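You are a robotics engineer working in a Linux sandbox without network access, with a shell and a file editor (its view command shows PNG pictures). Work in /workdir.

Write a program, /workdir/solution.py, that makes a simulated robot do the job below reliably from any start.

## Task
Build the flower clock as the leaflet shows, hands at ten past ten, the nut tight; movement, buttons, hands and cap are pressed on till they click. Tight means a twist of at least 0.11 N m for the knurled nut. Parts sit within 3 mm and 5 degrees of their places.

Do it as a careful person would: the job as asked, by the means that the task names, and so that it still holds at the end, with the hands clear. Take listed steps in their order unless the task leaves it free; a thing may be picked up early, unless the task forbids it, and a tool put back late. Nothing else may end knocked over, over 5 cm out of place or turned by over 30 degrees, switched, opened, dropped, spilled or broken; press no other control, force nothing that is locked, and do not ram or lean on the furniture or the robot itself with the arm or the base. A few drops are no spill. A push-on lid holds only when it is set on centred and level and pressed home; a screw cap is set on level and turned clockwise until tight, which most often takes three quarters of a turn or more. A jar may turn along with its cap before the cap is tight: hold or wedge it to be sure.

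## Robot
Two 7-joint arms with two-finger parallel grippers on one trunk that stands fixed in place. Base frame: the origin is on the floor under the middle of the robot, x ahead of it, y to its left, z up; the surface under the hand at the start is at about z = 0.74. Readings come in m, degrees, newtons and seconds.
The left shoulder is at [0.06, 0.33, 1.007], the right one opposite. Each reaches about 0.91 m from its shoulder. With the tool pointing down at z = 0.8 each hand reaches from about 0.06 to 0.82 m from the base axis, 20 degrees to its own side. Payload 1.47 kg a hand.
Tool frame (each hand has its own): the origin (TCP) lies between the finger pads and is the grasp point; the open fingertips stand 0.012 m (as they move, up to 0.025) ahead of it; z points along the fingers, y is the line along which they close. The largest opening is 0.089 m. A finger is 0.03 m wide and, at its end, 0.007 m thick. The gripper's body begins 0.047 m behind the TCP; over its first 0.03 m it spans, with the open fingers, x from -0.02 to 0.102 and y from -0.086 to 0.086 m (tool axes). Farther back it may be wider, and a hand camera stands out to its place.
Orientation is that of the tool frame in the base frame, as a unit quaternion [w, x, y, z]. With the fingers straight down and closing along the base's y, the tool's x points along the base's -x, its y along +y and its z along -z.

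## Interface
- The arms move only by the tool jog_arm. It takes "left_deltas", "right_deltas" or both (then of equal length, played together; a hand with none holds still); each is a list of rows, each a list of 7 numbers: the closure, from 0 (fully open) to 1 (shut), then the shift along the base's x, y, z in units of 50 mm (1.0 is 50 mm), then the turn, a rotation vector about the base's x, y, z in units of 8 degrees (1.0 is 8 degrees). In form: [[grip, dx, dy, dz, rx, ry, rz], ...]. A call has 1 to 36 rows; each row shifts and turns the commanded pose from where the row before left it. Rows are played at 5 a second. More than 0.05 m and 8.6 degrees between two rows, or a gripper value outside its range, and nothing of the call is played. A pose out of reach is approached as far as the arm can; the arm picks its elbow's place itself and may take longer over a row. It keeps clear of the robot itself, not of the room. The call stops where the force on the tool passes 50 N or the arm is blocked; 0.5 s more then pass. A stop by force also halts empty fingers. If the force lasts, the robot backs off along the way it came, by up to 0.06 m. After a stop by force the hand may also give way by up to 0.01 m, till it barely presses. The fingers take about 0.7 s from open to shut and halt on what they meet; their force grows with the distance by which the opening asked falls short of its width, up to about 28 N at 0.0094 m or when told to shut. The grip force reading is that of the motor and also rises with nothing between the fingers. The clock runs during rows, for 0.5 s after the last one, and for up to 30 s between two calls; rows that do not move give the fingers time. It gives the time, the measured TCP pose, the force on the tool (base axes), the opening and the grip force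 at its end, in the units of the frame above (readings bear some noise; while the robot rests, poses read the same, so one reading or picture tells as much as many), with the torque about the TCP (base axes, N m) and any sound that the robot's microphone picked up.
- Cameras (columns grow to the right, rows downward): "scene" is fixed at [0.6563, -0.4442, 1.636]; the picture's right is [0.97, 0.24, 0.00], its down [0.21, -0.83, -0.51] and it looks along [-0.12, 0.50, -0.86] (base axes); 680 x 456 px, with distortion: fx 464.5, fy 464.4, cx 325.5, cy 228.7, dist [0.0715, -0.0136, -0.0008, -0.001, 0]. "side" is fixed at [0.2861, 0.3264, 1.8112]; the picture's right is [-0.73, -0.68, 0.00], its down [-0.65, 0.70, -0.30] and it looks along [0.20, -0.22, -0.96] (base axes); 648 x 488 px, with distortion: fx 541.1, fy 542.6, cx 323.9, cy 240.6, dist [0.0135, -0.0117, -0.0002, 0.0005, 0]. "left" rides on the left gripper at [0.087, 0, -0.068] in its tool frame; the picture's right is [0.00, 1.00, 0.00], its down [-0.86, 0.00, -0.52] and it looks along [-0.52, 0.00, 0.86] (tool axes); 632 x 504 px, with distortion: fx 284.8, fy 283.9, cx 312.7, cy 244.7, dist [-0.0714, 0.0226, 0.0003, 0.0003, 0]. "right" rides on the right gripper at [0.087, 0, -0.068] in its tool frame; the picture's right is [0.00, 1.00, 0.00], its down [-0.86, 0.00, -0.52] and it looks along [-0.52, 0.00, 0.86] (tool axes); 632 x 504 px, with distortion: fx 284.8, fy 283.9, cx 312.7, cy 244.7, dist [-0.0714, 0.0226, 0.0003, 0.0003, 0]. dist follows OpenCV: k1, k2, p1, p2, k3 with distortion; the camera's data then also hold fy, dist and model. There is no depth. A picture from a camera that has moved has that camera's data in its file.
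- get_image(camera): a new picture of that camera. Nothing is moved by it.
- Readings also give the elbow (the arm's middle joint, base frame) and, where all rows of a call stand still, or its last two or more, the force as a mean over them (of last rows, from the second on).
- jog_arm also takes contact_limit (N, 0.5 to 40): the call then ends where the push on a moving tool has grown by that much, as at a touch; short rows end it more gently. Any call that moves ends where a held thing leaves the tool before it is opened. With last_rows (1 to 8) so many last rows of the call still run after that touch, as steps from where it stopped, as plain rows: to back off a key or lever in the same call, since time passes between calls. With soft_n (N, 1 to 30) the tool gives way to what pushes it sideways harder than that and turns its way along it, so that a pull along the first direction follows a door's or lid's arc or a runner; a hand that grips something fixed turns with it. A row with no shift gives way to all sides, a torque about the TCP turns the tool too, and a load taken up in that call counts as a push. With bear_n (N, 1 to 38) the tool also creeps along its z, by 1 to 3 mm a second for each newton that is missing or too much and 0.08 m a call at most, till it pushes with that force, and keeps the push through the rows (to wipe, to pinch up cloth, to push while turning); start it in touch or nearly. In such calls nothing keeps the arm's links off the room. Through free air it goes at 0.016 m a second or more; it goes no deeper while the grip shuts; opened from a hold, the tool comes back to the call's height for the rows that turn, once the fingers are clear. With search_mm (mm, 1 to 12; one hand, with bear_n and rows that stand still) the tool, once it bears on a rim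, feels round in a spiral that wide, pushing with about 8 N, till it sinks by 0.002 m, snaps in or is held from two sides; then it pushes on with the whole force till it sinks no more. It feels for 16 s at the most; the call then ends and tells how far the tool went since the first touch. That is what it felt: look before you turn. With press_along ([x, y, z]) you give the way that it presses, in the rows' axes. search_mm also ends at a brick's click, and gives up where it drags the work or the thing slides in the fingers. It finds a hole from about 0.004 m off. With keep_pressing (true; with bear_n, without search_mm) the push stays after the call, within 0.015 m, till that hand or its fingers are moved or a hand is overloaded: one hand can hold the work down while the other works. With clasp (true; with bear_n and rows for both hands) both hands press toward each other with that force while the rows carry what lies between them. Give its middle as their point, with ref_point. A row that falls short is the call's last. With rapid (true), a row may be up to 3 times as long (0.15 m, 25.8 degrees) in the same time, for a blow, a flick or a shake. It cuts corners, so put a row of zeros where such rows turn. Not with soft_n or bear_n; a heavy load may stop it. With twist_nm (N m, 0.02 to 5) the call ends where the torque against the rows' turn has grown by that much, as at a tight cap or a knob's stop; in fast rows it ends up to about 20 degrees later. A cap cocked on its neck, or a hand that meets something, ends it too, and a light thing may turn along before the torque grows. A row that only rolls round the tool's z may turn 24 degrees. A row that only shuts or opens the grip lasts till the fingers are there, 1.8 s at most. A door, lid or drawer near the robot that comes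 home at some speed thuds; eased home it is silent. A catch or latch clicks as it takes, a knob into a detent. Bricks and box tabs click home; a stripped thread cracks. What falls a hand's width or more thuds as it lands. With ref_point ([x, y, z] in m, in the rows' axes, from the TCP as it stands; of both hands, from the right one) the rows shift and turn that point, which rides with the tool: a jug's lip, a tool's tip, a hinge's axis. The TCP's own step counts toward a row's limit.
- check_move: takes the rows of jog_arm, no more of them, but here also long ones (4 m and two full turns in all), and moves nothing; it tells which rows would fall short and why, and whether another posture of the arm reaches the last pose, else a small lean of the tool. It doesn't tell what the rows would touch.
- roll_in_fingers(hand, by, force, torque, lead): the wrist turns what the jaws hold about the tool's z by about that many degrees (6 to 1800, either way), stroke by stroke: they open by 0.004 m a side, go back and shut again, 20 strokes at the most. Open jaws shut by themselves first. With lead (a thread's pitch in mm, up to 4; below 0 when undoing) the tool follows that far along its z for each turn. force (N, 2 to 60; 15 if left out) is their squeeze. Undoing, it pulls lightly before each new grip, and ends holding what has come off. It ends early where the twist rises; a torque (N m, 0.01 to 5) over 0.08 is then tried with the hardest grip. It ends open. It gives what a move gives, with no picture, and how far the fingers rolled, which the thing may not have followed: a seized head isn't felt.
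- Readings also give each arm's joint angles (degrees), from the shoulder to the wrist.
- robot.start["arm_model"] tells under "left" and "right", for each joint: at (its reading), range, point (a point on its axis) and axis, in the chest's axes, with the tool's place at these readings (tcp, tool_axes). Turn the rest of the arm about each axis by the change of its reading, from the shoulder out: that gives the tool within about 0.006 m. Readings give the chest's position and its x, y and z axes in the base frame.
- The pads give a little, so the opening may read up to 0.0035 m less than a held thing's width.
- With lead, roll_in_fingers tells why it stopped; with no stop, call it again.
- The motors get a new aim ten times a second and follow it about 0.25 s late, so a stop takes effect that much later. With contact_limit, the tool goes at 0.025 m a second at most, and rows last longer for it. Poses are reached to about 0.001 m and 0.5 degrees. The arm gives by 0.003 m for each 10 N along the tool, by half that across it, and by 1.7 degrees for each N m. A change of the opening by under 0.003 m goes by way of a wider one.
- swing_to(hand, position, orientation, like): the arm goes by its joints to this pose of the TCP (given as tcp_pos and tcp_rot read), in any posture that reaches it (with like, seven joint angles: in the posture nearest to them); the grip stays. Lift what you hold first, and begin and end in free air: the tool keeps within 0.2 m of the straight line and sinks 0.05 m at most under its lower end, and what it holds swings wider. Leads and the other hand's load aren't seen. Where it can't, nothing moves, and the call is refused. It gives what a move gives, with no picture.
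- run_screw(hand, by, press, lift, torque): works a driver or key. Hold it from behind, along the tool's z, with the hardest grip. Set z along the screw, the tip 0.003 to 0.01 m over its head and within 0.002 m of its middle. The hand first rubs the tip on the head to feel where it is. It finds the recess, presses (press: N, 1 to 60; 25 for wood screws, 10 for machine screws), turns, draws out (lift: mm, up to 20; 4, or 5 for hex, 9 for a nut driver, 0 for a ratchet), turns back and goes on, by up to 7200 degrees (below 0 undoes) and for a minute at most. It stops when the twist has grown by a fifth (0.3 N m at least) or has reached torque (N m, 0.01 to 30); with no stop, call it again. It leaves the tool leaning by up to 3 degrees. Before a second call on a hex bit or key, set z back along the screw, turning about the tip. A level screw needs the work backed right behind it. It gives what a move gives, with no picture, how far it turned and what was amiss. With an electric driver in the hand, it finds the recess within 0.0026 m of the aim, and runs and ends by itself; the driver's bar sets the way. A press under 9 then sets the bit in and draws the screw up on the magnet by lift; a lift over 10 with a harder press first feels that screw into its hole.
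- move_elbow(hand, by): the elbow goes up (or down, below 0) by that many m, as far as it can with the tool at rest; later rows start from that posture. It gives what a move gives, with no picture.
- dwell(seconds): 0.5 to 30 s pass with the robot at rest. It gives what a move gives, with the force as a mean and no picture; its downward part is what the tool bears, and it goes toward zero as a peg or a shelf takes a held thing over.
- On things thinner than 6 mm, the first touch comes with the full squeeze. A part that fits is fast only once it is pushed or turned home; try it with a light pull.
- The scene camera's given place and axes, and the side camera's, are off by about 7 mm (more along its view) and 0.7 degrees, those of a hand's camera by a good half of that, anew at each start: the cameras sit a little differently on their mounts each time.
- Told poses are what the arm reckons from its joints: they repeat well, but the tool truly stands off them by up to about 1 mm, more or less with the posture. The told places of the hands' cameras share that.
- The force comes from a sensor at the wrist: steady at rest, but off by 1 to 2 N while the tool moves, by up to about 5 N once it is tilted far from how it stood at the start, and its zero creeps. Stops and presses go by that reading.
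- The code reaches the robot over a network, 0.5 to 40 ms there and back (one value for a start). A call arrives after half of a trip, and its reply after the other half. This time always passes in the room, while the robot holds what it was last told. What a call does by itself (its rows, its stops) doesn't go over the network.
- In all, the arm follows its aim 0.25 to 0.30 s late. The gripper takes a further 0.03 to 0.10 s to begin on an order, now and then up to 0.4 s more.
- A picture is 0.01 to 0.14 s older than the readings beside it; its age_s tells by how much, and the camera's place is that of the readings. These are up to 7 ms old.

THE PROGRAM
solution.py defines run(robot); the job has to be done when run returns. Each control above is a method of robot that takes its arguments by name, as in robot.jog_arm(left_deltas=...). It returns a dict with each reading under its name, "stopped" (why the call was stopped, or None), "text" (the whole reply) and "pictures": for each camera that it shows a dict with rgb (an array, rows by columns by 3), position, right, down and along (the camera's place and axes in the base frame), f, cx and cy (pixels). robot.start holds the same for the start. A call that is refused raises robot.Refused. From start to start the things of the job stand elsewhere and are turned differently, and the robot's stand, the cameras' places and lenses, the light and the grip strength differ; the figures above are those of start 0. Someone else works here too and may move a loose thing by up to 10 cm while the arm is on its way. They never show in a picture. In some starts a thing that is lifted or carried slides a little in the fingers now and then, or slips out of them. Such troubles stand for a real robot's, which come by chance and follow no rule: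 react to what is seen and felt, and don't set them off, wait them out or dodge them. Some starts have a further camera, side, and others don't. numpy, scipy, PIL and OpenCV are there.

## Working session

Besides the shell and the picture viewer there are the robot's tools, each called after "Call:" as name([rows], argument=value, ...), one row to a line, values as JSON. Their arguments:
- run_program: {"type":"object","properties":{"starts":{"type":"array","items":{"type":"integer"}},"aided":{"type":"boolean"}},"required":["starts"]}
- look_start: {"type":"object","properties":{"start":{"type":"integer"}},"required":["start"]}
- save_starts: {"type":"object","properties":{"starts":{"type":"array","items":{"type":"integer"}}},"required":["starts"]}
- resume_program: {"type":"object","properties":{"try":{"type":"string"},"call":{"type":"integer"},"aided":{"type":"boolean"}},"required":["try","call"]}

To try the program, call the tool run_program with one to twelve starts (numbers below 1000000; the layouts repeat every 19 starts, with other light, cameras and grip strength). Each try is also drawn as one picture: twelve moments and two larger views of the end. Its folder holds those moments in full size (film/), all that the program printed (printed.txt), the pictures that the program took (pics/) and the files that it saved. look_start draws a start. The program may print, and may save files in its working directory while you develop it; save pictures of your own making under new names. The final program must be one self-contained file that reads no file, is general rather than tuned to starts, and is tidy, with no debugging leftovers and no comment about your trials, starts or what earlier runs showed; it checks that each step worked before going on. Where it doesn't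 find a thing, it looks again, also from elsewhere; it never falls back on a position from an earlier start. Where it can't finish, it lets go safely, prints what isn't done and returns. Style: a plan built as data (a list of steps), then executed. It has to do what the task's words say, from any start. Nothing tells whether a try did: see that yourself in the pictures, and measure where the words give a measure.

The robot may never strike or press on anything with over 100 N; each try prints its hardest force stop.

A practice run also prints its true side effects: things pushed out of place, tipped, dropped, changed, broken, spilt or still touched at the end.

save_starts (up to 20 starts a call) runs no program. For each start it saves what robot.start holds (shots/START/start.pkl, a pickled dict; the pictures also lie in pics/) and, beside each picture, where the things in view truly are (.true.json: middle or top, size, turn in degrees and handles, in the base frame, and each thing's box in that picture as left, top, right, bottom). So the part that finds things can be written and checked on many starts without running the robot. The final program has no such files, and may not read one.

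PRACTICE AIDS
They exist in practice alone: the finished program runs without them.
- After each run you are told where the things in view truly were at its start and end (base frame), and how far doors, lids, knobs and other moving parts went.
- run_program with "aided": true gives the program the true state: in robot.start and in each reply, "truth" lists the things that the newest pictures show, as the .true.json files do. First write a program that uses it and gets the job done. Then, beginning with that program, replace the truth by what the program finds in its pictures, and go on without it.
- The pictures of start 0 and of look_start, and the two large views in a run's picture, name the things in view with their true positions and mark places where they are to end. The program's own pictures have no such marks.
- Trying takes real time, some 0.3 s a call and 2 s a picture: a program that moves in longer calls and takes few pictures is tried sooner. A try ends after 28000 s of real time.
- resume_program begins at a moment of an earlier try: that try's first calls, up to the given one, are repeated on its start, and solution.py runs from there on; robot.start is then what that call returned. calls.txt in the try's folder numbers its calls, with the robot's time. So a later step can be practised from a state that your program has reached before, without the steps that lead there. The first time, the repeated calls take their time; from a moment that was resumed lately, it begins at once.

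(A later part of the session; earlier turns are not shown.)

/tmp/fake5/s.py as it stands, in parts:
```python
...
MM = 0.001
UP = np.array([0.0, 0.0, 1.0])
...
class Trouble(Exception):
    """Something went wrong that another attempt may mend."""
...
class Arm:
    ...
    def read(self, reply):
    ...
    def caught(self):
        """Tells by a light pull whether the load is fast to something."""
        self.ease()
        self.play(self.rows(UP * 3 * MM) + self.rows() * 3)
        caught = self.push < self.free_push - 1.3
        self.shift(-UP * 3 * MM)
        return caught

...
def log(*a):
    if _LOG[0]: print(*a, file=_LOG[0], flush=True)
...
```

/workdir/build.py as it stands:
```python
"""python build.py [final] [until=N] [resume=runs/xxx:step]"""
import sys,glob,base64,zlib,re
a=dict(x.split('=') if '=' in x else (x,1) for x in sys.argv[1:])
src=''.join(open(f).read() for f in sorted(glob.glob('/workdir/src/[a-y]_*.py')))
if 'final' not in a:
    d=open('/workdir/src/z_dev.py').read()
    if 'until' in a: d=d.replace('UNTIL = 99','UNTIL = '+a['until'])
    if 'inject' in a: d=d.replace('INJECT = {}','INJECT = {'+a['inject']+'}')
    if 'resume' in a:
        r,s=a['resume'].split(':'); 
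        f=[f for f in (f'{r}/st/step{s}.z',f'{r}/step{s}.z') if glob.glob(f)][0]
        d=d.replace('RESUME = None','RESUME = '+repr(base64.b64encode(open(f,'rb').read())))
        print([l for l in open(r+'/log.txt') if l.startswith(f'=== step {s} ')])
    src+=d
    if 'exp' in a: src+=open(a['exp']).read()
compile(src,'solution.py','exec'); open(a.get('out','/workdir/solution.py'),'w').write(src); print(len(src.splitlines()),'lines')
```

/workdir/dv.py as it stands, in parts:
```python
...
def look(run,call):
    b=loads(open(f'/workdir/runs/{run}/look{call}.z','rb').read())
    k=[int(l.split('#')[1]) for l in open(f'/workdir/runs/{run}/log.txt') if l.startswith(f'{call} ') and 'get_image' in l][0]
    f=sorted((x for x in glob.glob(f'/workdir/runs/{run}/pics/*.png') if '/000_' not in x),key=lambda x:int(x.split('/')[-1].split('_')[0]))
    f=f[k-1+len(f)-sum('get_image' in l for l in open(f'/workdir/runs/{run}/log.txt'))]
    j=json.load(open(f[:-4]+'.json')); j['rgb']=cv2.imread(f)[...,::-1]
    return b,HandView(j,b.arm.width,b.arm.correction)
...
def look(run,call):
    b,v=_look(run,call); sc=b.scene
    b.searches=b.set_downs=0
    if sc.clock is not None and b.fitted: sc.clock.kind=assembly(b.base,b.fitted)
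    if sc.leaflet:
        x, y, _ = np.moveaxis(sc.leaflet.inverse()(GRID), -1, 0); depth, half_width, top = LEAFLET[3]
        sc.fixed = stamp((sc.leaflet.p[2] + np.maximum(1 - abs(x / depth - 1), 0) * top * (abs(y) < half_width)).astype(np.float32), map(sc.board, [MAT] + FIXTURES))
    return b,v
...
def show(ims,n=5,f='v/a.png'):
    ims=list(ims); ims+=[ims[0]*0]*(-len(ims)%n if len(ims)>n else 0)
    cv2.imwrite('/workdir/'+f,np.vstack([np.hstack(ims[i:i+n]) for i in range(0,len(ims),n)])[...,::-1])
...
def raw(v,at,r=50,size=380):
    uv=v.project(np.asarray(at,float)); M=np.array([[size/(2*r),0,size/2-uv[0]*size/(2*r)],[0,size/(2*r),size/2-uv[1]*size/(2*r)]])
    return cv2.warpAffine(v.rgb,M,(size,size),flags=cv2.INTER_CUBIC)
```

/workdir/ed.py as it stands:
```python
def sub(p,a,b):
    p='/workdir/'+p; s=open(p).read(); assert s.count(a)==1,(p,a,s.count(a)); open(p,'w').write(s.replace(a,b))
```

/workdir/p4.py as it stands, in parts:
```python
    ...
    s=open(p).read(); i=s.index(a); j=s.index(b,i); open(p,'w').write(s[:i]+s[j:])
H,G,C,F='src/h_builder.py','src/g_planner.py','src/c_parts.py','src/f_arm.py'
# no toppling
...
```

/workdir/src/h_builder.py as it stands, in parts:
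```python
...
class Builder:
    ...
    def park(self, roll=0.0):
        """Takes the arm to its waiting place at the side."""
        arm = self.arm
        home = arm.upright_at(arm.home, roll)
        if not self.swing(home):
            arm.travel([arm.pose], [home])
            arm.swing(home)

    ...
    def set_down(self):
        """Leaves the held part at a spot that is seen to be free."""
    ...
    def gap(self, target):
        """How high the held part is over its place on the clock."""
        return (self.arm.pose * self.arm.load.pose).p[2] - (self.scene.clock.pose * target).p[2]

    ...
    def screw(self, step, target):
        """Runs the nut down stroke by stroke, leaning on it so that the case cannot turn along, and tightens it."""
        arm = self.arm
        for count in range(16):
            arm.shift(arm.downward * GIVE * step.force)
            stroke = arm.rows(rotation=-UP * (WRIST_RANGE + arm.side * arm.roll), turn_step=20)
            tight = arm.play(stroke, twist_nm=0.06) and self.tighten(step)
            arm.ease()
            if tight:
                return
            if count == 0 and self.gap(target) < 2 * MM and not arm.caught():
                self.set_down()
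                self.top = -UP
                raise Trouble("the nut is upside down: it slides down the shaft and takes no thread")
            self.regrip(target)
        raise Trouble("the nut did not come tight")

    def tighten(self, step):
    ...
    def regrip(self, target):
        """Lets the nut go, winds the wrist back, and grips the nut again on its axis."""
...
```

```bash
cd /workdir; f(){ sed -E 's/ a[0-9]+ / /; s/Tz[-0-9.]+ //; s/ q[-0-9,]+//; s/\{.contact_limit.: /cl/; s/stopped in row.*/STOP/' | cut -c1-150; }; for s in 13; do echo "== $s"; sed -n '/=== step 2/,$p' runs/034_start$s/log.txt | grep -E "inspect .*cap|plan_grasp.*cap|close_on|FLIP|settles|press" | f | head -64; done
```

```text
== 13
79 135s l do.take.grasp.close_on 1r d(0.0 0.0 0.0)  -> (544.3 279.3 796.0) F[-0.4, -0.2, -0.1] w77.9 g25.6  
86 145s l lower.lower.settles.feel 16r d(-0.3 0.1 -27.6) cl2.5} -> (520.9 20.3 797.4) F[-0.2, 0.1, 0.3] w77.9 g25.8 STOP
   plan_grasp 0.2s: cap (503.4 276.5 748.7) y-0.0 t0.0 s0.76: left grip (503.4 276.5 776.6) yaw 180 lean 0 in(0.0 0.0 27.9) ground False play 0.006
   inspect 0.6s: cap (503.4 276.5 748.7) y-0.0 t0.0 s0.76 -> cap (503.9 276.3 758.3) y-0.0 t180.0 s0.81
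   plan_grasp 0.3s: cap (503.9 276.3 758.3) y-0.0 t180.0 s0.81: left CARRY (512.9 276.3 776.6) yaw -180 lean 0 in(-9.0 0.0 18.3) ground False play 0.0
95 157s l _flip.take.grasp.close_on 1r d(0.0 0.0 0.0)  -> (512.3 277.3 776.4) F[0.2, -0.2, 0.2] w12.8 g25.5  
   plan_grasp 1.1s: cap (518.3 -130.9 758.0) y-0.3 t113.7 s2.00: right CARRY (536.3 -131.0 776.8) yaw 180 lean 12 in(-13.7 0.0 22.1) ground False play
   inspect 1.3s: cap (518.3 -130.9 758.0) y-0.3 t113.7 s2.00 -> cap (517.5 -129.8 758.3) y-0.0 t180.0 s0.69
   plan_grasp 0.5s: cap (517.5 -129.8 758.3) y-0.0 t180.0 s0.69: right CARRY (526.5 -129.8 776.6) yaw -180 lean 0 in(-9.0 0.0 18.3) ground False play 
108 186s r _flip.take.grasp.close_on 1r d(0.0 0.0 0.0)  -> (527.9 -131.5 776.0) F[0.3, 0.3, 0.1] w12.8 g26.4  
   plan_grasp 0.9s: cap (518.0 -131.5 756.9) y-0.1 t113.9 s2.00: right CARRY (532.0 -131.6 776.5) yaw 180 lean 12 in(-9.7 0.0 22.1) ground False play 
   inspect 0.9s: cap (518.0 -131.5 756.9) y-0.1 t113.9 s2.00 -> cap (515.1 -131.8 758.4) y-0.0 t180.0 s0.94
   plan_grasp 0.5s: cap (515.1 -131.8 758.4) y-0.0 t180.0 s0.94: right CARRY (524.1 -131.8 776.7) yaw -180 lean 0 in(-9.0 -0.0 18.3) ground False play
121 212s r _flip.take.grasp.close_on 1r d(0.0 0.0 0.0)  -> (525.3 -132.5 776.5) F[0.4, -0.2, 0.2] w12.8 g25.7  
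   plan_grasp 1.0s: cap (522.6 -127.8 757.3) y0.2 t114.0 s2.00: right CARRY (536.7 -127.8 776.9) yaw 180 lean 12 in(-9.7 -0.0 22.1) ground False play 
   inspect 1.0s: cap (522.6 -127.8 757.3) y0.2 t114.0 s2.00 -> cap (533.5 -127.4 758.4) y-0.0 t180.0 s0.84
   plan_grasp 0.5s: cap (533.5 -127.4 758.4) y-0.0 t180.0 s0.84: right CARRY (542.5 -127.4 776.7) yaw -180 lean 0 in(-9.0 0.0 18.3) ground False play 
134 237s r _flip.take.grasp.close_on 1r d(0.0 0.0 0.0)  -> (543.2 -127.1 776.7) F[0.4, -0.1, 0.2] w12.8 g25.3  
   plan_grasp 0.9s: cap (521.2 -126.8 757.6) y0.4 t113.9 s2.00: right CARRY (539.2 -126.9 776.4) yaw 180 lean 12 in(-13.7 0.0 22.1) ground False play 
   inspect 1.4s: cap (521.2 -126.8 757.6) y0.4 t113.9 s2.00 -> cap (518.9 -125.5 758.3) y0.0 t180.0 s0.88
   plan_grasp 0.5s: cap (518.9 -125.5 758.3) y0.0 t180.0 s0.88: right CARRY (527.9 -125.5 776.6) yaw -180 lean 0 in(-9.0 0.0 18.3) ground False play 0
147 263s r _flip.take.grasp.close_on 1r d(0.0 0.0 0.0)  -> (529.3 -125.6 776.0) F[0.3, 0.0, -0.3] w12.8 g26.6  
   plan_grasp 0.9s: cap (522.2 -127.5 757.4) y0.2 t113.9 s2.00: right CARRY (540.2 -127.5 776.4) yaw 180 lean 12 in(-13.7 0.0 22.3) ground True play 0
   inspect 1.3s: cap (522.2 -127.5 757.4) y0.2 t113.9 s2.00 -> cap (522.9 -127.6 758.3) y0.0 t180.0 s0.83
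   plan_grasp 0.5s: cap (522.9 -127.6 758.3) y0.0 t180.0 s0.83: right CARRY (531.9 -127.6 776.6) yaw -180 lean 0 in(-9.0 0.0 18.3) ground False play 0
160 289s r _flip.take.grasp.close_on 1r d(0.0 0.0 0.0)  -> (533.0 -128.4 776.8) F[0.3, -0.2, 0.0] w12.8 g26.0  
   plan_grasp 0.9s: cap (522.1 -127.6 758.3) y-0.2 t113.8 s2.00: right CARRY (540.1 -127.6 777.0) yaw 180 lean 12 in(-13.7 0.0 22.1) ground False play
   inspect 1.3s: cap (522.1 -127.6 758.3) y-0.2 t113.8 s2.00 -> cap (520.9 -127.6 758.4) y-145.0 t147.1 s0.79
   plan_grasp 0.6s: cap (520.9 -127.6 758.4) y-145.0 t147.1 s0.79: right CARRY (532.5 -127.1 777.5) yaw -178 lean 0 in(-11.6 0.0 19.1) ground False pl
175 316s r _flip.take.grasp.close_on 1r d(0.0 0.0 0.0)  -> (533.2 -127.4 777.3) F[0.1, -0.1, -0.3] w13.2 g25.6  
   plan_grasp 1.0s: cap (522.0 -127.8 755.0) y-84.3 t87.1 s2.00: right CARRY (535.8 -127.8 778.3) yaw -180 lean 0 in(-13.8 -0.0 23.3) ground False pla
   inspect 1.1s: cap (522.0 -127.8 755.0) y-84.3 t87.1 s2.00 -> cap (517.4 -128.3 753.2) y23.6 t35.5 s0.90
   plan_grasp 0.3s: cap (517.4 -128.3 753.2) y23.6 t35.5 s0.90: right CARRY (520.1 -127.7 780.2) yaw -167 lean 0 in(-2.8 -0.0 27.0) ground False play 
190 342s r _flip.take.grasp.close_on 1r d(0.0 0.0 0.0)  -> (520.9 -127.9 780.1) F[0.1, -0.1, -0.2] w11.1 g25.7  
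   plan_grasp 0.3s: cap (525.1 -126.5 752.6) y-31.4 t0.0 s2.00: right grip (525.1 -126.5 780.5) yaw 134 lean 0 in(0.0 0.0 27.9) ground False play 0.00
   inspect 0.8s: cap (525.1 -126.5 752.6) y-31.4 t0.0 s2.00 -> cap (528.0 -130.3 748.8) y0.0 t0.0 s0.91
   plan_grasp 0.3s: cap (528.0 -130.3 748.8) y0.0 t0.0 s0.91: right grip (528.0 -130.3 776.7) yaw 135 lean 0 in(-0.0 0.0 27.9) ground False play 0.006
201 361s r _flip.take.grasp.close_on 1r d(0.0 0.0 0.0)  -> (529.2 -130.5 777.5) F[0.4, -0.2, 0.9] w11.1 g26.3  
   FLIPPED cap
   plan_grasp 0.3s: cap (526.5 -128.7 749.6) y4.8 t0.0 s2.00: right grip (526.5 -128.7 777.5) yaw 140 lean 0 in(0.0 0.0 27.9) ground False play 0.006
   inspect 0.7s: cap (526.5 -128.7 749.6) y4.8 t0.0 s2.00 -> cap (526.6 -128.7 758.4) y-0.0 t180.0 s0.88
   plan_grasp 0.5s: cap (526.6 -128.7 758.4) y-0.0 t180.0 s0.88: right CARRY (533.0 -135.0 776.7) yaw 135 lean 0 in(-9.0 0.0 18.3) ground False play 0
212 379s r do.take.grasp.close_on 1r d(0.0 0.0 0.0)  -> (534.2 -135.0 777.8) F[0.4, -0.2, 1.0] w11.1 g25.7  
   plan_grasp 0.9s: cap (522.2 -127.1 757.7) y48.0 t113.9 s2.00: right CARRY (539.2 -133.1 776.5) yaw 160 lean 12 in(-13.7 -0.0 22.1) ground False pla
   inspect 0.6s: cap (522.2 -127.1 757.7) y48.0 t113.9 s2.00 -> cap (534.0 -132.0 758.4) y-0.0 t180.0 s0.94
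   plan_grasp 0.5s: cap (534.0 -132.0 758.4) y-0.0 t180.0 s0.94: right CARRY (542.7 -134.3 776.7) yaw 165 lean 0 in(-9.0 -0.0 18.3) ground False play 
225 404s r do.take.grasp.close_on 1r d(0.0 0.0 0.0)  -> (543.7 -134.2 776.5) F[0.1, 0.0, 0.1] w12.8 g26.3  
   plan_grasp 1.1s: cap (522.0 -127.2 758.7) y12.9 t114.0 s2.00: right CARRY (538.9 -133.3 777.5) yaw 160 lean 12 in(-13.7 0.0 22.1) ground False play
   inspect 0.6s: cap (522.0 -127.2 758.7) y12.9 t114.0 s2.00 -> cap (520.2 -129.3 748.7) y-0.0 t0.0 s0.91
   plan_grasp 0.2s: cap (520.2 -129.3 748.7) y-0.0 t0.0 s0.91: right grip (520.2 -129.3 776.6) yaw 165 lean 0 in(-0.0 0.0 27.9) ground False play 0.00
238 429s r do.take.grasp.close_on 1r d(0.0 0.0 0.0)  -> (520.2 -130.1 776.1) F[0.2, 0.2, -0.1] w12.8 g26.1  
243 435s r lower.lower.settles.feel 9r d(-0.5 -0.1 -13.0) cl7} -> (590.2 20.9 833.0) F[0.0, -0.1, 0.5] w12.8 g25.7 STOP
244 436s r _exp.do.press.feel 5r d(-1.4 -0.9 -7.5) cl5.0} -> (590.5 21.0 833.0) F[0.1, 0.0, 1.1] w12.8 g26.1 STOP
245 439s r _exp.do.press.feel 8r d(-2.4 -1.6 -13.0) cl10.0} -> (591.5 22.3 828.5) F[3.3, 3.1, 8.8] w12.8 g26.0  
246 440s r do.press.wiggle.shift 2r d(-0.3 -0.2 -1.6)  -> (591.9 21.9 826.5) F[3.9, 2.6, 8.2] w12.8 g25.7  
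247 447s r do.press.wiggle.weave 32r d(-0.0 0.0 0.0) cl5} -> (587.7 18.4 817.7) F[0.2, -0.1, -0.2] w12.8 g25.8  
248 449s r _exp.do.press.feel 11r d(-3.4 -2.2 -18.5) cl15.0} -> (586.5 17.3 805.6) F[-1.6, -2.0, 10.6] w12.8 g25.7  
249 450s r press.caught.ease.shift 2r d(1.0 0.7 5.4)  -> (586.5 17.3 805.6) F[0.9, -0.9, 3.7] w12.8 g25.4  
250 451s r press.caught.ease.shift 2r d(0.4 0.2 2.0)  -> (586.4 17.4 805.6) F[0.5, 0.0, 0.9] w12.8 g26.1  
251 452s r press.caught.ease.shift 2r d(0.1 0.1 0.6)  -> (586.3 17.5 806.5) F[0.6, 0.3, -0.6] w12.8 g25.8  
252 454s r _exp.do.press.caught 4r d(0.0 0.0 3.0)  -> (586.3 17.3 809.7) F[0.1, -0.2, -0.2] w12.8 g26.0  
253 454s r do.press.caught.shift 2r d(0.0 0.0 -3.0)  -> (586.4 17.5 806.4) F[0.0, 0.0, -0.2] w12.8 g25.7  
254 455s r do.press.grip_higher.open_to 1r d(0.0 0.0 0.0)  -> (586.5 17.5 806.4) F[0.0, 0.0, -0.2] w18.5 g0.1  
255 456s r do.press.grip_higher.shift 2r d(0.0 0.0 1.2)  -> (586.4 18.3 808.3) F[0.3, -0.1, -0.3] w18.5 g0.1  
```

```bash
cd /workdir; cat > p5.py <<'E'
from ed import sub
H='src/h_builder.py'
sub(H,'''        arm = self.arm
        for count in range(16):
''','''        arm = self.arm
        self.check_thread(target)
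        for count in range(16):
''')
sub(H,'''            if count == 0 and self.gap(target) < 2 * MM and not arm.caught():
                self.set_down()
                self.top = -UP
                raise Trouble("the nut is upside down: it slides down the shaft and takes no thread")
            self.regrip(target)
        raise Trouble("the nut did not come tight")
''','''            if count == 0:
                self.check_thread(target)
            self.regrip(target)
        raise Trouble("the nut did not come tight")

    def check_thread(self, target):
        """A nut that has slid down the shaft and is loose there is upside down: it is set aside to be turned over."""
        if self.gap(target) < 2 * MM and not self.arm.caught():
            self.set_down()
            self.top = -UP
            raise Trouble("the nut is upside down")
''')
E
PYTHONPATH=. python p5.py
cat > t96.py <<'E'
from dv import *
import re
ims=[]
for run in sys.argv[1:]:
    L=open(f'runs/{run}/log.txt').read().split('\n'); last=None; n=0
    for l in L:
        if 'get_image' in l: last=int(l.split()[0])
        m=re.match(r'\s+inspect .*cap \(([-\d. ]+)\).*-> (cap \(([-\d. ]+)\) y\S+ (t\S+) (s\S+)|None)',l)
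        if m and n<12:
            at=np.array((m.group(3) or m.group(1)).split(),float)/1000; at[2]=min(at[2],.754) if at[2]<.765 else at[2]
            b,v=look(run,last); im=raw(v,at,36,200).copy(); cv2.putText(im,f'{run[9:]}:{last} {m.group(4)} {m.group(5)}',(2,14),0,.45,(255,255,255),1); ims.append(im); n+=1
show(ims,6)
E
python t96.py 034_start13 034_start12 034_start14; grep -n "def review" -A26 src/e_scene.py; grep -n "def detect" -A62 src/e_scene.py
```

```text
352:    def review(self, view, kinds, thing):
353-        """Renews, from a close picture, a thing and what lies around it of these small kinds;
354-        returns the thing as it lies now, if it is still there."""
355-        def still_there():
356-            here = [other for other in self.known(thing.kind) if flat(other.middle - thing.middle) < 25 * MM]
357-            return here[0] if here else None
358-
359-        if not thing.kind.small:
360-            self.forget(thing)
361-            self.note(self.detect(view, [thing.kind], thing.pose.p, 0.14, [thing.kind]))
362-            if not still_there():
363-                self.note(match for match in [match_edges(view, thing)] if match.score > 0.62)
364-        seen = self.detect(view, kinds, thing.pose.p, 0.14, BUTTONS + [thing.kind])
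365-        self.things = [other for other in self.things if other is not thing and (
366-            other.kind not in kinds or flat(other.middle - thing.middle) > 50 * MM
367-            or not view.shows(view.project(other.middle[None]))[0])]
368-        self.note(seen)
369-        return still_there()
370-
371-    def note(self, things):
372-        """Enters what was seen; of two things in one place, the one that was seen better stays."""
373-        for thing in things:
374-            rivals = [other for other in self.things if thing.overlaps(other)]
375-            if all(thing.score ** 3 * thing.scale > other.score ** 3 * other.scale for other in rivals):
376-                self.things = [other for other in self.things if other not in rivals] + [thing]
377-
378-
313:    def detect(self, view, kinds, near=None, radius=0.0, fallen=BUTTONS):
314-        """The parts of these kinds that a picture shows, near a point or anywhere."""
315-        large = self.large_solids() if all(kind.small for kind in kinds) else []
316-        ground = stamp(self.fixed, large or (self.clock.body if self.clock else []))
317-        small = [solid for solid in large if 7 * MM < np.ptp(solid, axis=0).max() < 60 * MM]
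318-        hidden = view.hidden | view.mask(small + [self.leaflet(LEAFLET)], 2)
319-        found, unclear = [], []
320-        for kind in kinds:
321-            marks = [thing.mark for thing in self.known(kind) if near is not None and thing.upright]
322-            expected = [(view.project(mark), mark, 0.0) for mark in marks if view.shows(view.project(mark[None]))[0]]
323-            for pixel, point, fill in [*self.spots(view, kind, hidden), *expected]:
324-                if near is not None and flat(point - near) > radius + kind.radius:
325-                    continue
326-                levels = self.levels(view, kind, pixel, ground)
327-                matches = [match_level(view, kind, pixel, level, self.in_the_way(point, level) if large else [])
328-                           for level in levels]
329-                for thing, level in zip(matches, levels):
330-                    bearing = ground[cells(thing.pose(ring(0.4 * kind.radius / MM, 0)))].max()
331-                    thing.score *= 1.0 if kind is DIAL or abs(bearing - level) < 0.2 * MM else 0.8
332-                    thing.score *= 0.85 if kind.stands and not self.on_stand(thing) else 1.0
333-                found += sorted(matches, key=lambda thing: thing.score)[-1:]
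334-                if kind in fallen and levels and fill > (0.2 if kind.round else 0.05):
335-                    levels = self.mat_height + np.array([0, 12, 24]) * MM if kind is DIAL else levels
336-                    unclear.append((kind, pixel, point, levels))
337-        for kind, pixel, point, levels in unclear:
338-            spot = view.on_plane(pixel, UP * (levels[0] + kind.height))
339-            clear = [thing for thing in found if thing.score > 0.75]
340-            if all(flat(thing.mark - spot) >= max(12 * MM, kind.radius / 2) for thing in clear):
341-                behind = self.in_the_way(point, levels[0] + 10 * MM) if large else []
342-                found.append(match_fallen(view, kind, pixel, levels[:1] if kind.round else levels, behind))
343-        for thing in found:
344-            if thing.kind not in (DIAL, CASE) and thing.score > FOUND:
345-                thing.score *= distinctness(view, thing, view.hidden | self.rail_mask(view))
346-        best = []
347-        for thing in sorted(found, key=lambda thing: -thing.score):
348-            if thing.score > FOUND and not any(thing.overlaps(other) for other in best):
349-                best.append(thing)
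350-        return best
351-
352-    def review(self, view, kinds, thing):
353-        """Renews, from a close picture, a thing and what lies around it of these small kinds;
354-        returns the thing as it lies now, if it is still there."""
355-        def still_there():
356-            here = [other for other in self.known(thing.kind) if flat(other.middle - thing.middle) < 25 * MM]
357-            return here[0] if here else None
358-
359-        if not thing.kind.small:
360-            self.forget(thing)
361-            self.note(self.detect(view, [thing.kind], thing.pose.p, 0.14, [thing.kind]))
362-            if not still_there():
363-                self.note(match for match in [match_edges(view, thing)] if match.score > 0.62)
364-        seen = self.detect(view, kinds, thing.pose.p, 0.14, BUTTONS + [thing.kind])
365-        self.things = [other for other in self.things if other is not thing and (
366-            other.kind not in kinds or flat(other.middle - thing.middle) > 50 * MM
367-            or not view.shows(view.project(other.middle[None]))[0])]
368-        self.note(seen)
369-        return still_there()
370-
371-    def note(self, things):
372-        """Enters what was seen; of two things in one place, the one that was seen better stays."""
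373-        for thing in things:
374-            rivals = [other for other in self.things if thing.overlaps(other)]
375-            if all(thing.score ** 3 * thing.scale > other.score ** 3 * other.scale for other in rivals):
```

View /workdir/v/a.png

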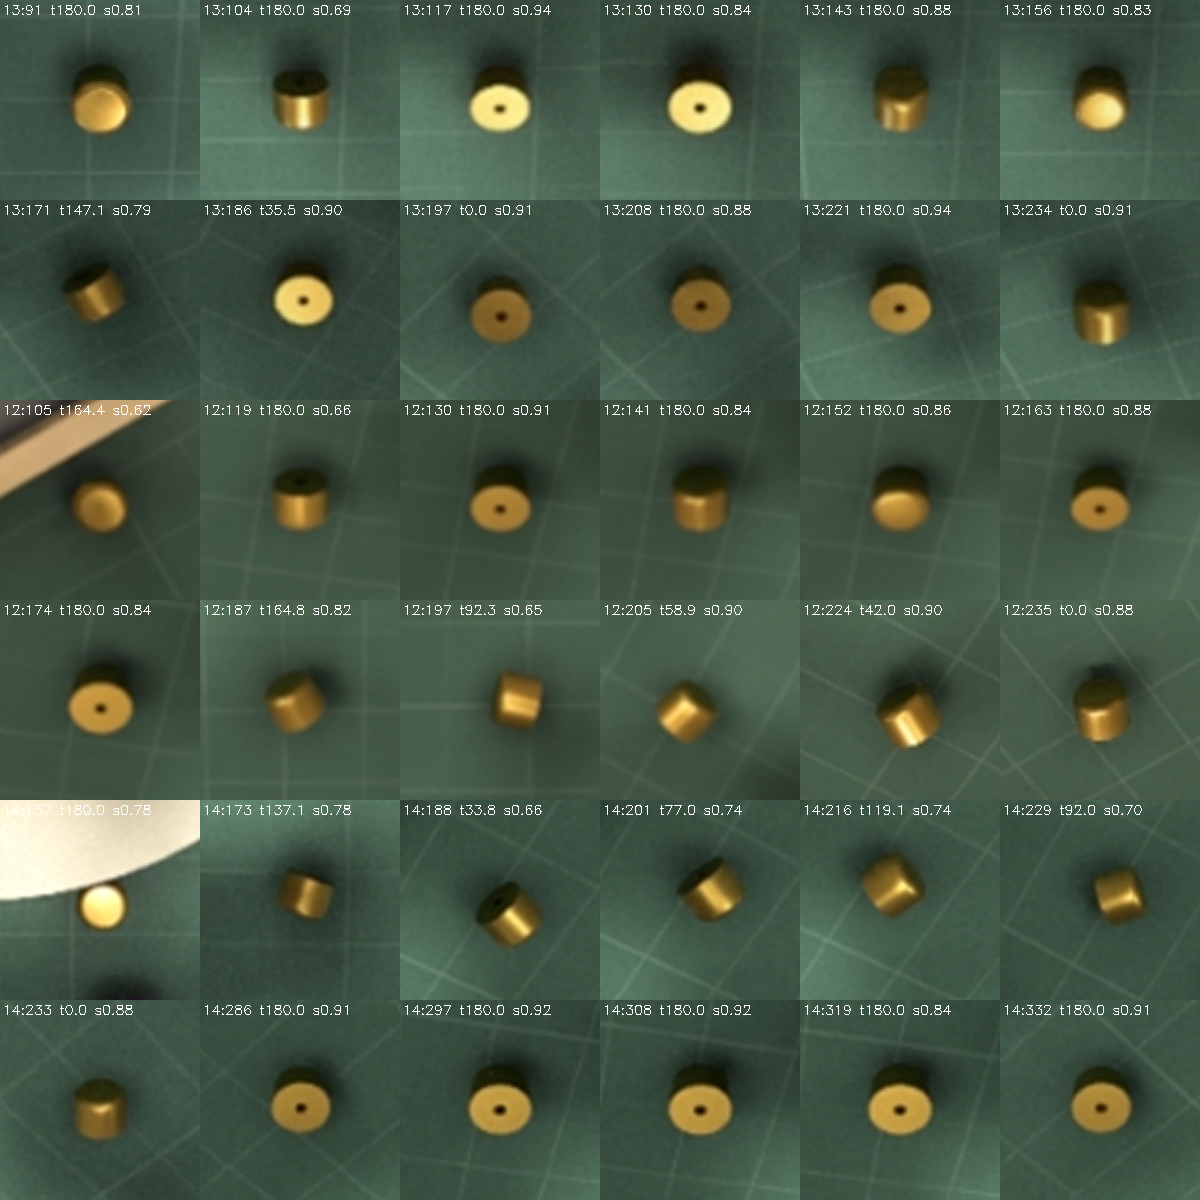

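```bash
cd /workdir; sed -n '/^class Fit/,$p' src/b_view.py; sed -n 1,96p src/e_scene.py; sed -n '/^def fit_freely/,/^class Scene/p' src/e_scene.py
```

```text
class Fit:
    """The pose at which a shape's outlines lie on the edges of the views, near a guess.

    spread gives the guess's doubt: three lengths and three angles along the given axes.
    support is the share of the visible outline that found an edge, count its number of points.
    """

    def __init__(self, views, shape, guess, spread, axes=np.eye(3), behind=(), reaches=(4, 3, 2, 2, 1.5)):
        scale = np.zeros((7, 7))
        scale[:3, :3], scale[3:6, 3:6], scale[6, 6] = axes * spread[:3], axes * spread[3:], 0.3
        state = np.zeros(7)
        self.pose, self.support, self.count, self.bloom = guess, 0.0, 0, 0.0
        for reach in reaches:
            rows, misses, weights = self.measure(views, [self.pose(solid) for solid in shape], behind, reach)
            if len(misses) < 8:
                self.support = 0.0
                return
            slope = rows @ scale
            misses = misses + slope[:, :6] @ state[:6]
            for _ in range(5):
                w = weights / (1 + ((misses - slope @ state) / (0.25 * reach)) ** 2) / 0.6 ** 2
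                normal = slope.T @ (slope * w[:, None]) + np.eye(7)
                state = np.linalg.solve(normal, slope.T @ (w * misses))
            self.pose = guess.nudged((scale @ state)[:6])
            self.support = float(np.mean((np.abs(misses - slope @ state) < 0.8) & (weights > 0.2)))
            self.count, self.bloom = len(misses), state[6] * scale[6, 6]

    def measure(self, views, solids, behind, reach):
        """For each outline point: how a shift, a turn and the bloom of bright areas move it across
        the outline, how far the edge lies from it, and how much that edge counts."""
        rows, misses, weights = [np.zeros((0, 7))], [np.zeros(0)], [np.zeros(0)]
        for view in views:
            points, pixels, normals = view.outline(solids, behind)
            if len(points) == 0:
                continue
            distance, contrast, brighter = view.edges(pixels, normals, reach)
            shift = np.stack([((view.project(points + 1e-5 * e) - pixels) * normals).sum(1) / 1e-5
                              for e in np.eye(3)], 1)
            rows.append(np.c_[shift, np.radians(np.cross(points - self.pose.p, shift)), -brighter])
            misses.append(distance)
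            weights.append(np.clip((contrast - 2) / 12, 0, 1))
        return np.vstack(rows), np.concatenate(misses), np.concatenate(weights)


def roughly(view, shape, guesses, radius, behind=(), normal=UP):
    """Of the guesses, each shifted across normal by up to radius pixels, the one that lies best on edges."""
    best, best_score = guesses[0], 0.0
    for guess in guesses:
        points, pixels, normals = view.outline([guess(solid) for solid in shape], behind)
        if len(points) < 8:
            continue
        shift, score = view.best_shift(pixels, normals, radius)
        if score > best_score:
            middle = points.mean(0)
            moved = view.on_plane(view.project(middle) + shift, middle, normal)
            best, best_score = guess.shifted(moved - middle), score
    return best, best_score


# ---------------------------------------------------------------- the table and what lies on it

CELL = 2 * MM
MAP_X, MAP_Y = np.arange(0.15, 1.2, CELL), np.arange(-0.75, 0.85, CELL)
GRID = np.dstack([*np.meshgrid(MAP_X, MAP_Y, indexing="ij"), np.zeros((len(MAP_X), len(MAP_Y)))])
NOMINAL_MAT_HEIGHT = 0.749
# Over the mat: the table, the mat, the blocks, the case's frame, the stand, the case's rim, the dial on either.
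RESTING_LEVELS = np.array([-9, 0, 8, 13.4, 17, 24, 30.2, 33]) * MM
FOUND = 0.45                # the least score of a match
TURNED_OVER = turn((180, 0, 0))


def cells(points):
    """Rows and columns of the map's cells under points."""
    index = np.round((np.asarray(points)[..., :2] - (MAP_X[0], MAP_Y[0])) / CELL).astype(int)
    return np.clip(index[..., 0], 0, len(MAP_X) - 1), np.clip(index[..., 1], 0, len(MAP_Y) - 1)


def stamp(heights, solids):
    """The height map raised to the tops of the solids."""
    heights = heights.copy()
    for solid in solids:
        row, column = cells(solid)
        patch = heights[row.min():row.max() + 1, column.min():column.max() + 1]
        corners = np.c_[column - column.min(), row - row.min()].astype(np.int32)
        np.maximum(patch, cv2.fillConvexPoly(np.zeros_like(patch), cv2.convexHull(corners), solid[:, 2].max()), patch)
    return heights


def from_above(view, image, z, hidden=None):
    """An image of the view laid onto the map at height z; NaN where the view shows nothing."""
    pixels = view.project(GRID + UP * z)
    return np.where(view.shows(pixels, hidden), sample(image.astype(np.float32), pixels), np.nan)


def disc(size):
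    return cv2.getStructuringElement(cv2.MORPH_ELLIPSE, (size, size))


@dataclass(eq=False)
class Thing:
    """A part as it was last seen. score tells how well it matched, scale from how near it was seen."""
    kind: Kind
    pose: Pose
    score: float = 1.0
    scale: float = 0.0

    @property
    def middle(self):
        return self.pose(UP * self.kind.height / 2)

    @property
    def mark(self):
        return self.pose(self.kind.mark_at)

    @property
    def body(self):
        return [self.pose(solid) for solid in self.kind.body]

    @property
    def upright(self):
        return self.pose.tilt < 15

    @property
    def doubtful(self):
        """Shadows and wood can pass for a plain part, though not for a flowered button."""
        return self.score < 0.7 and self.kind not in BUTTONS

    def turned_over(self):
        return replace(self, pose=self.pose * Pose(UP * self.kind.height, TURNED_OVER))

    def facing(self, view):
        return self if self.pose.R[:, 2] @ (view.camera.p - self.middle) > 0 else self.turned_over()

    def overlaps(self, other):
        reach = 0.8 * min(self.kind.radius + other.kind.radius, 25 * MM)
        same_mark = self.kind is other.kind and flat(self.mark - other.mark) < 15 * MM
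        return same_mark or np.linalg.norm(self.middle - other.middle) < reach


def best_of(things):
    return max(things, key=lambda thing: thing.score)


def paint_share(view, paint, pose, hidden=None):
    """How much of its paint a part shows at a pose: the least share among its patches."""
    shares = []
    for points, colours in paint:
        pixels = view.project(pose(points))
        column, row = np.round(pixels[view.shows(pixels, hidden)]).astype(int).T
        shares.append(view.coloured(colours)[row, column].mean() if len(row) > 2 else 0.2)
    return min(shares)


def fit_freely(views, kind, pose, behind, reaches=(3, 2, 1.5)):
    """A part fitted in all its freedoms."""
    slack = 3 * MM if kind.small else 10 * MM
    spread = [slack] * 3 + [12, 12, 0.01 if kind.round else 8]
    fit = Fit(views, kind.shape_in(views, pose), pose, spread, pose.R, behind, reaches)
    return judge(views[-1], kind, fit, behind)


def match_fallen(view, kind, pixel, levels, behind):
    """The best match for a part that leans or lies on its side at one of the levels, with its mark at a pixel."""
    anchor = UP * kind.height / 2 if kind.round else np.array(kind.mark_at)
    corners, guesses = np.vstack(kind.body) - anchor, []
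    for level, R in itertools.product(levels, kind.attitudes):
        point = view.on_plane(pixel, UP * (level - (corners @ R[2]).min()))
        if not kind.round or R[:, 2] @ (view.camera.p - point) > 0:
            guesses.append(Pose(point - R @ anchor, R))
    if not kind.round:
        guesses = sorted(guesses, key=lambda guess: -filling(view, kind, guess))[:60]
    radius = int((4 if kind.small else 6) * MM * view.scale(guesses[0].p)) + 1
    shifted = [roughly(view, kind.shape_in([view], guess), [guess], radius, behind) for guess in guesses]
    shifted.sort(key=lambda match: -match[1])
    reaches = (3, 2, 1.5) if kind.small else (10, 7, 5, 4, 3, 2, 1.5)
    thing = best_of(fit_freely([view], kind, pose, behind, reaches) for pose, _ in shifted[:6])
    if kind.round and not 12 < thing.pose.tilt < 168:
        middle = view.on_plane(view.project(thing.middle), UP * (levels[0] + kind.height / 2))
        thing.pose = thing.pose.shifted(middle - thing.middle)
    thing.score *= 0.9 if kind.round or kind is DIAL or thing.pose.tilt > 6 else 0.0
    return thing


def filling(view, kind, pose):
    """How well a part's main colour fills its outline at a pose, and no more than that."""
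    main = pose(kind.main)
    hull = main[cv2.convexHull(view.project(main).astype(np.float32), returnPoints=False).ravel()] - main.mean(0)
    rim = np.vstack([hull, (hull + np.roll(hull, 1, 0)) / 2])
    inside, outside = (paint_share(view, [(rim * share, kind.paint[0][1])], Pose(main.mean(0)))
                       for share in (0.85, 1.15))
    return inside - 0.5 * outside


def match_edges(view, thing):
    """A large thing as its edges alone show it about where it was; its mark may be out of the picture."""
    shape = thing.kind.shape_in([view], thing.pose)
    spread = [3 * MM, 3 * MM] + ([1 * MM, 3, 3, 3] if thing.pose.tilt > 2 else [0.2 * MM, 0.01, 0.01, 3])
    fit = Fit([view], shape, roughly(view, shape, [thing.pose], 12)[0], spread, reaches=(8, 6, 4, 3, 2, 1.5))
    return Thing(thing.kind, fit.pose, fit.support * (fit.count > 100), view.scale(fit.pose.p))


class Scene:
```

```bash
cd /workdir && ls src && wc -l src/*.py && python build.py final && wc -l solution.py && awk 'length>120' solution.py | head
```

```text
a_head.py
b_view.py
c_parts.py
d_gripper.py
e_scene.py
f_arm.py
g_planner.py
h_builder.py
i_plan.py
z_dev.py
   104 src/a_head.py
   214 src/b_view.py
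   191 src/c_parts.py
    73 src/d_gripper.py
   385 src/e_scene.py
   234 src/f_arm.py
   179 src/g_planner.py
   662 src/h_builder.py
    49 src/i_plan.py
   140 src/z_dev.py
  2231 total
2091 lines
2091 solution.py
```

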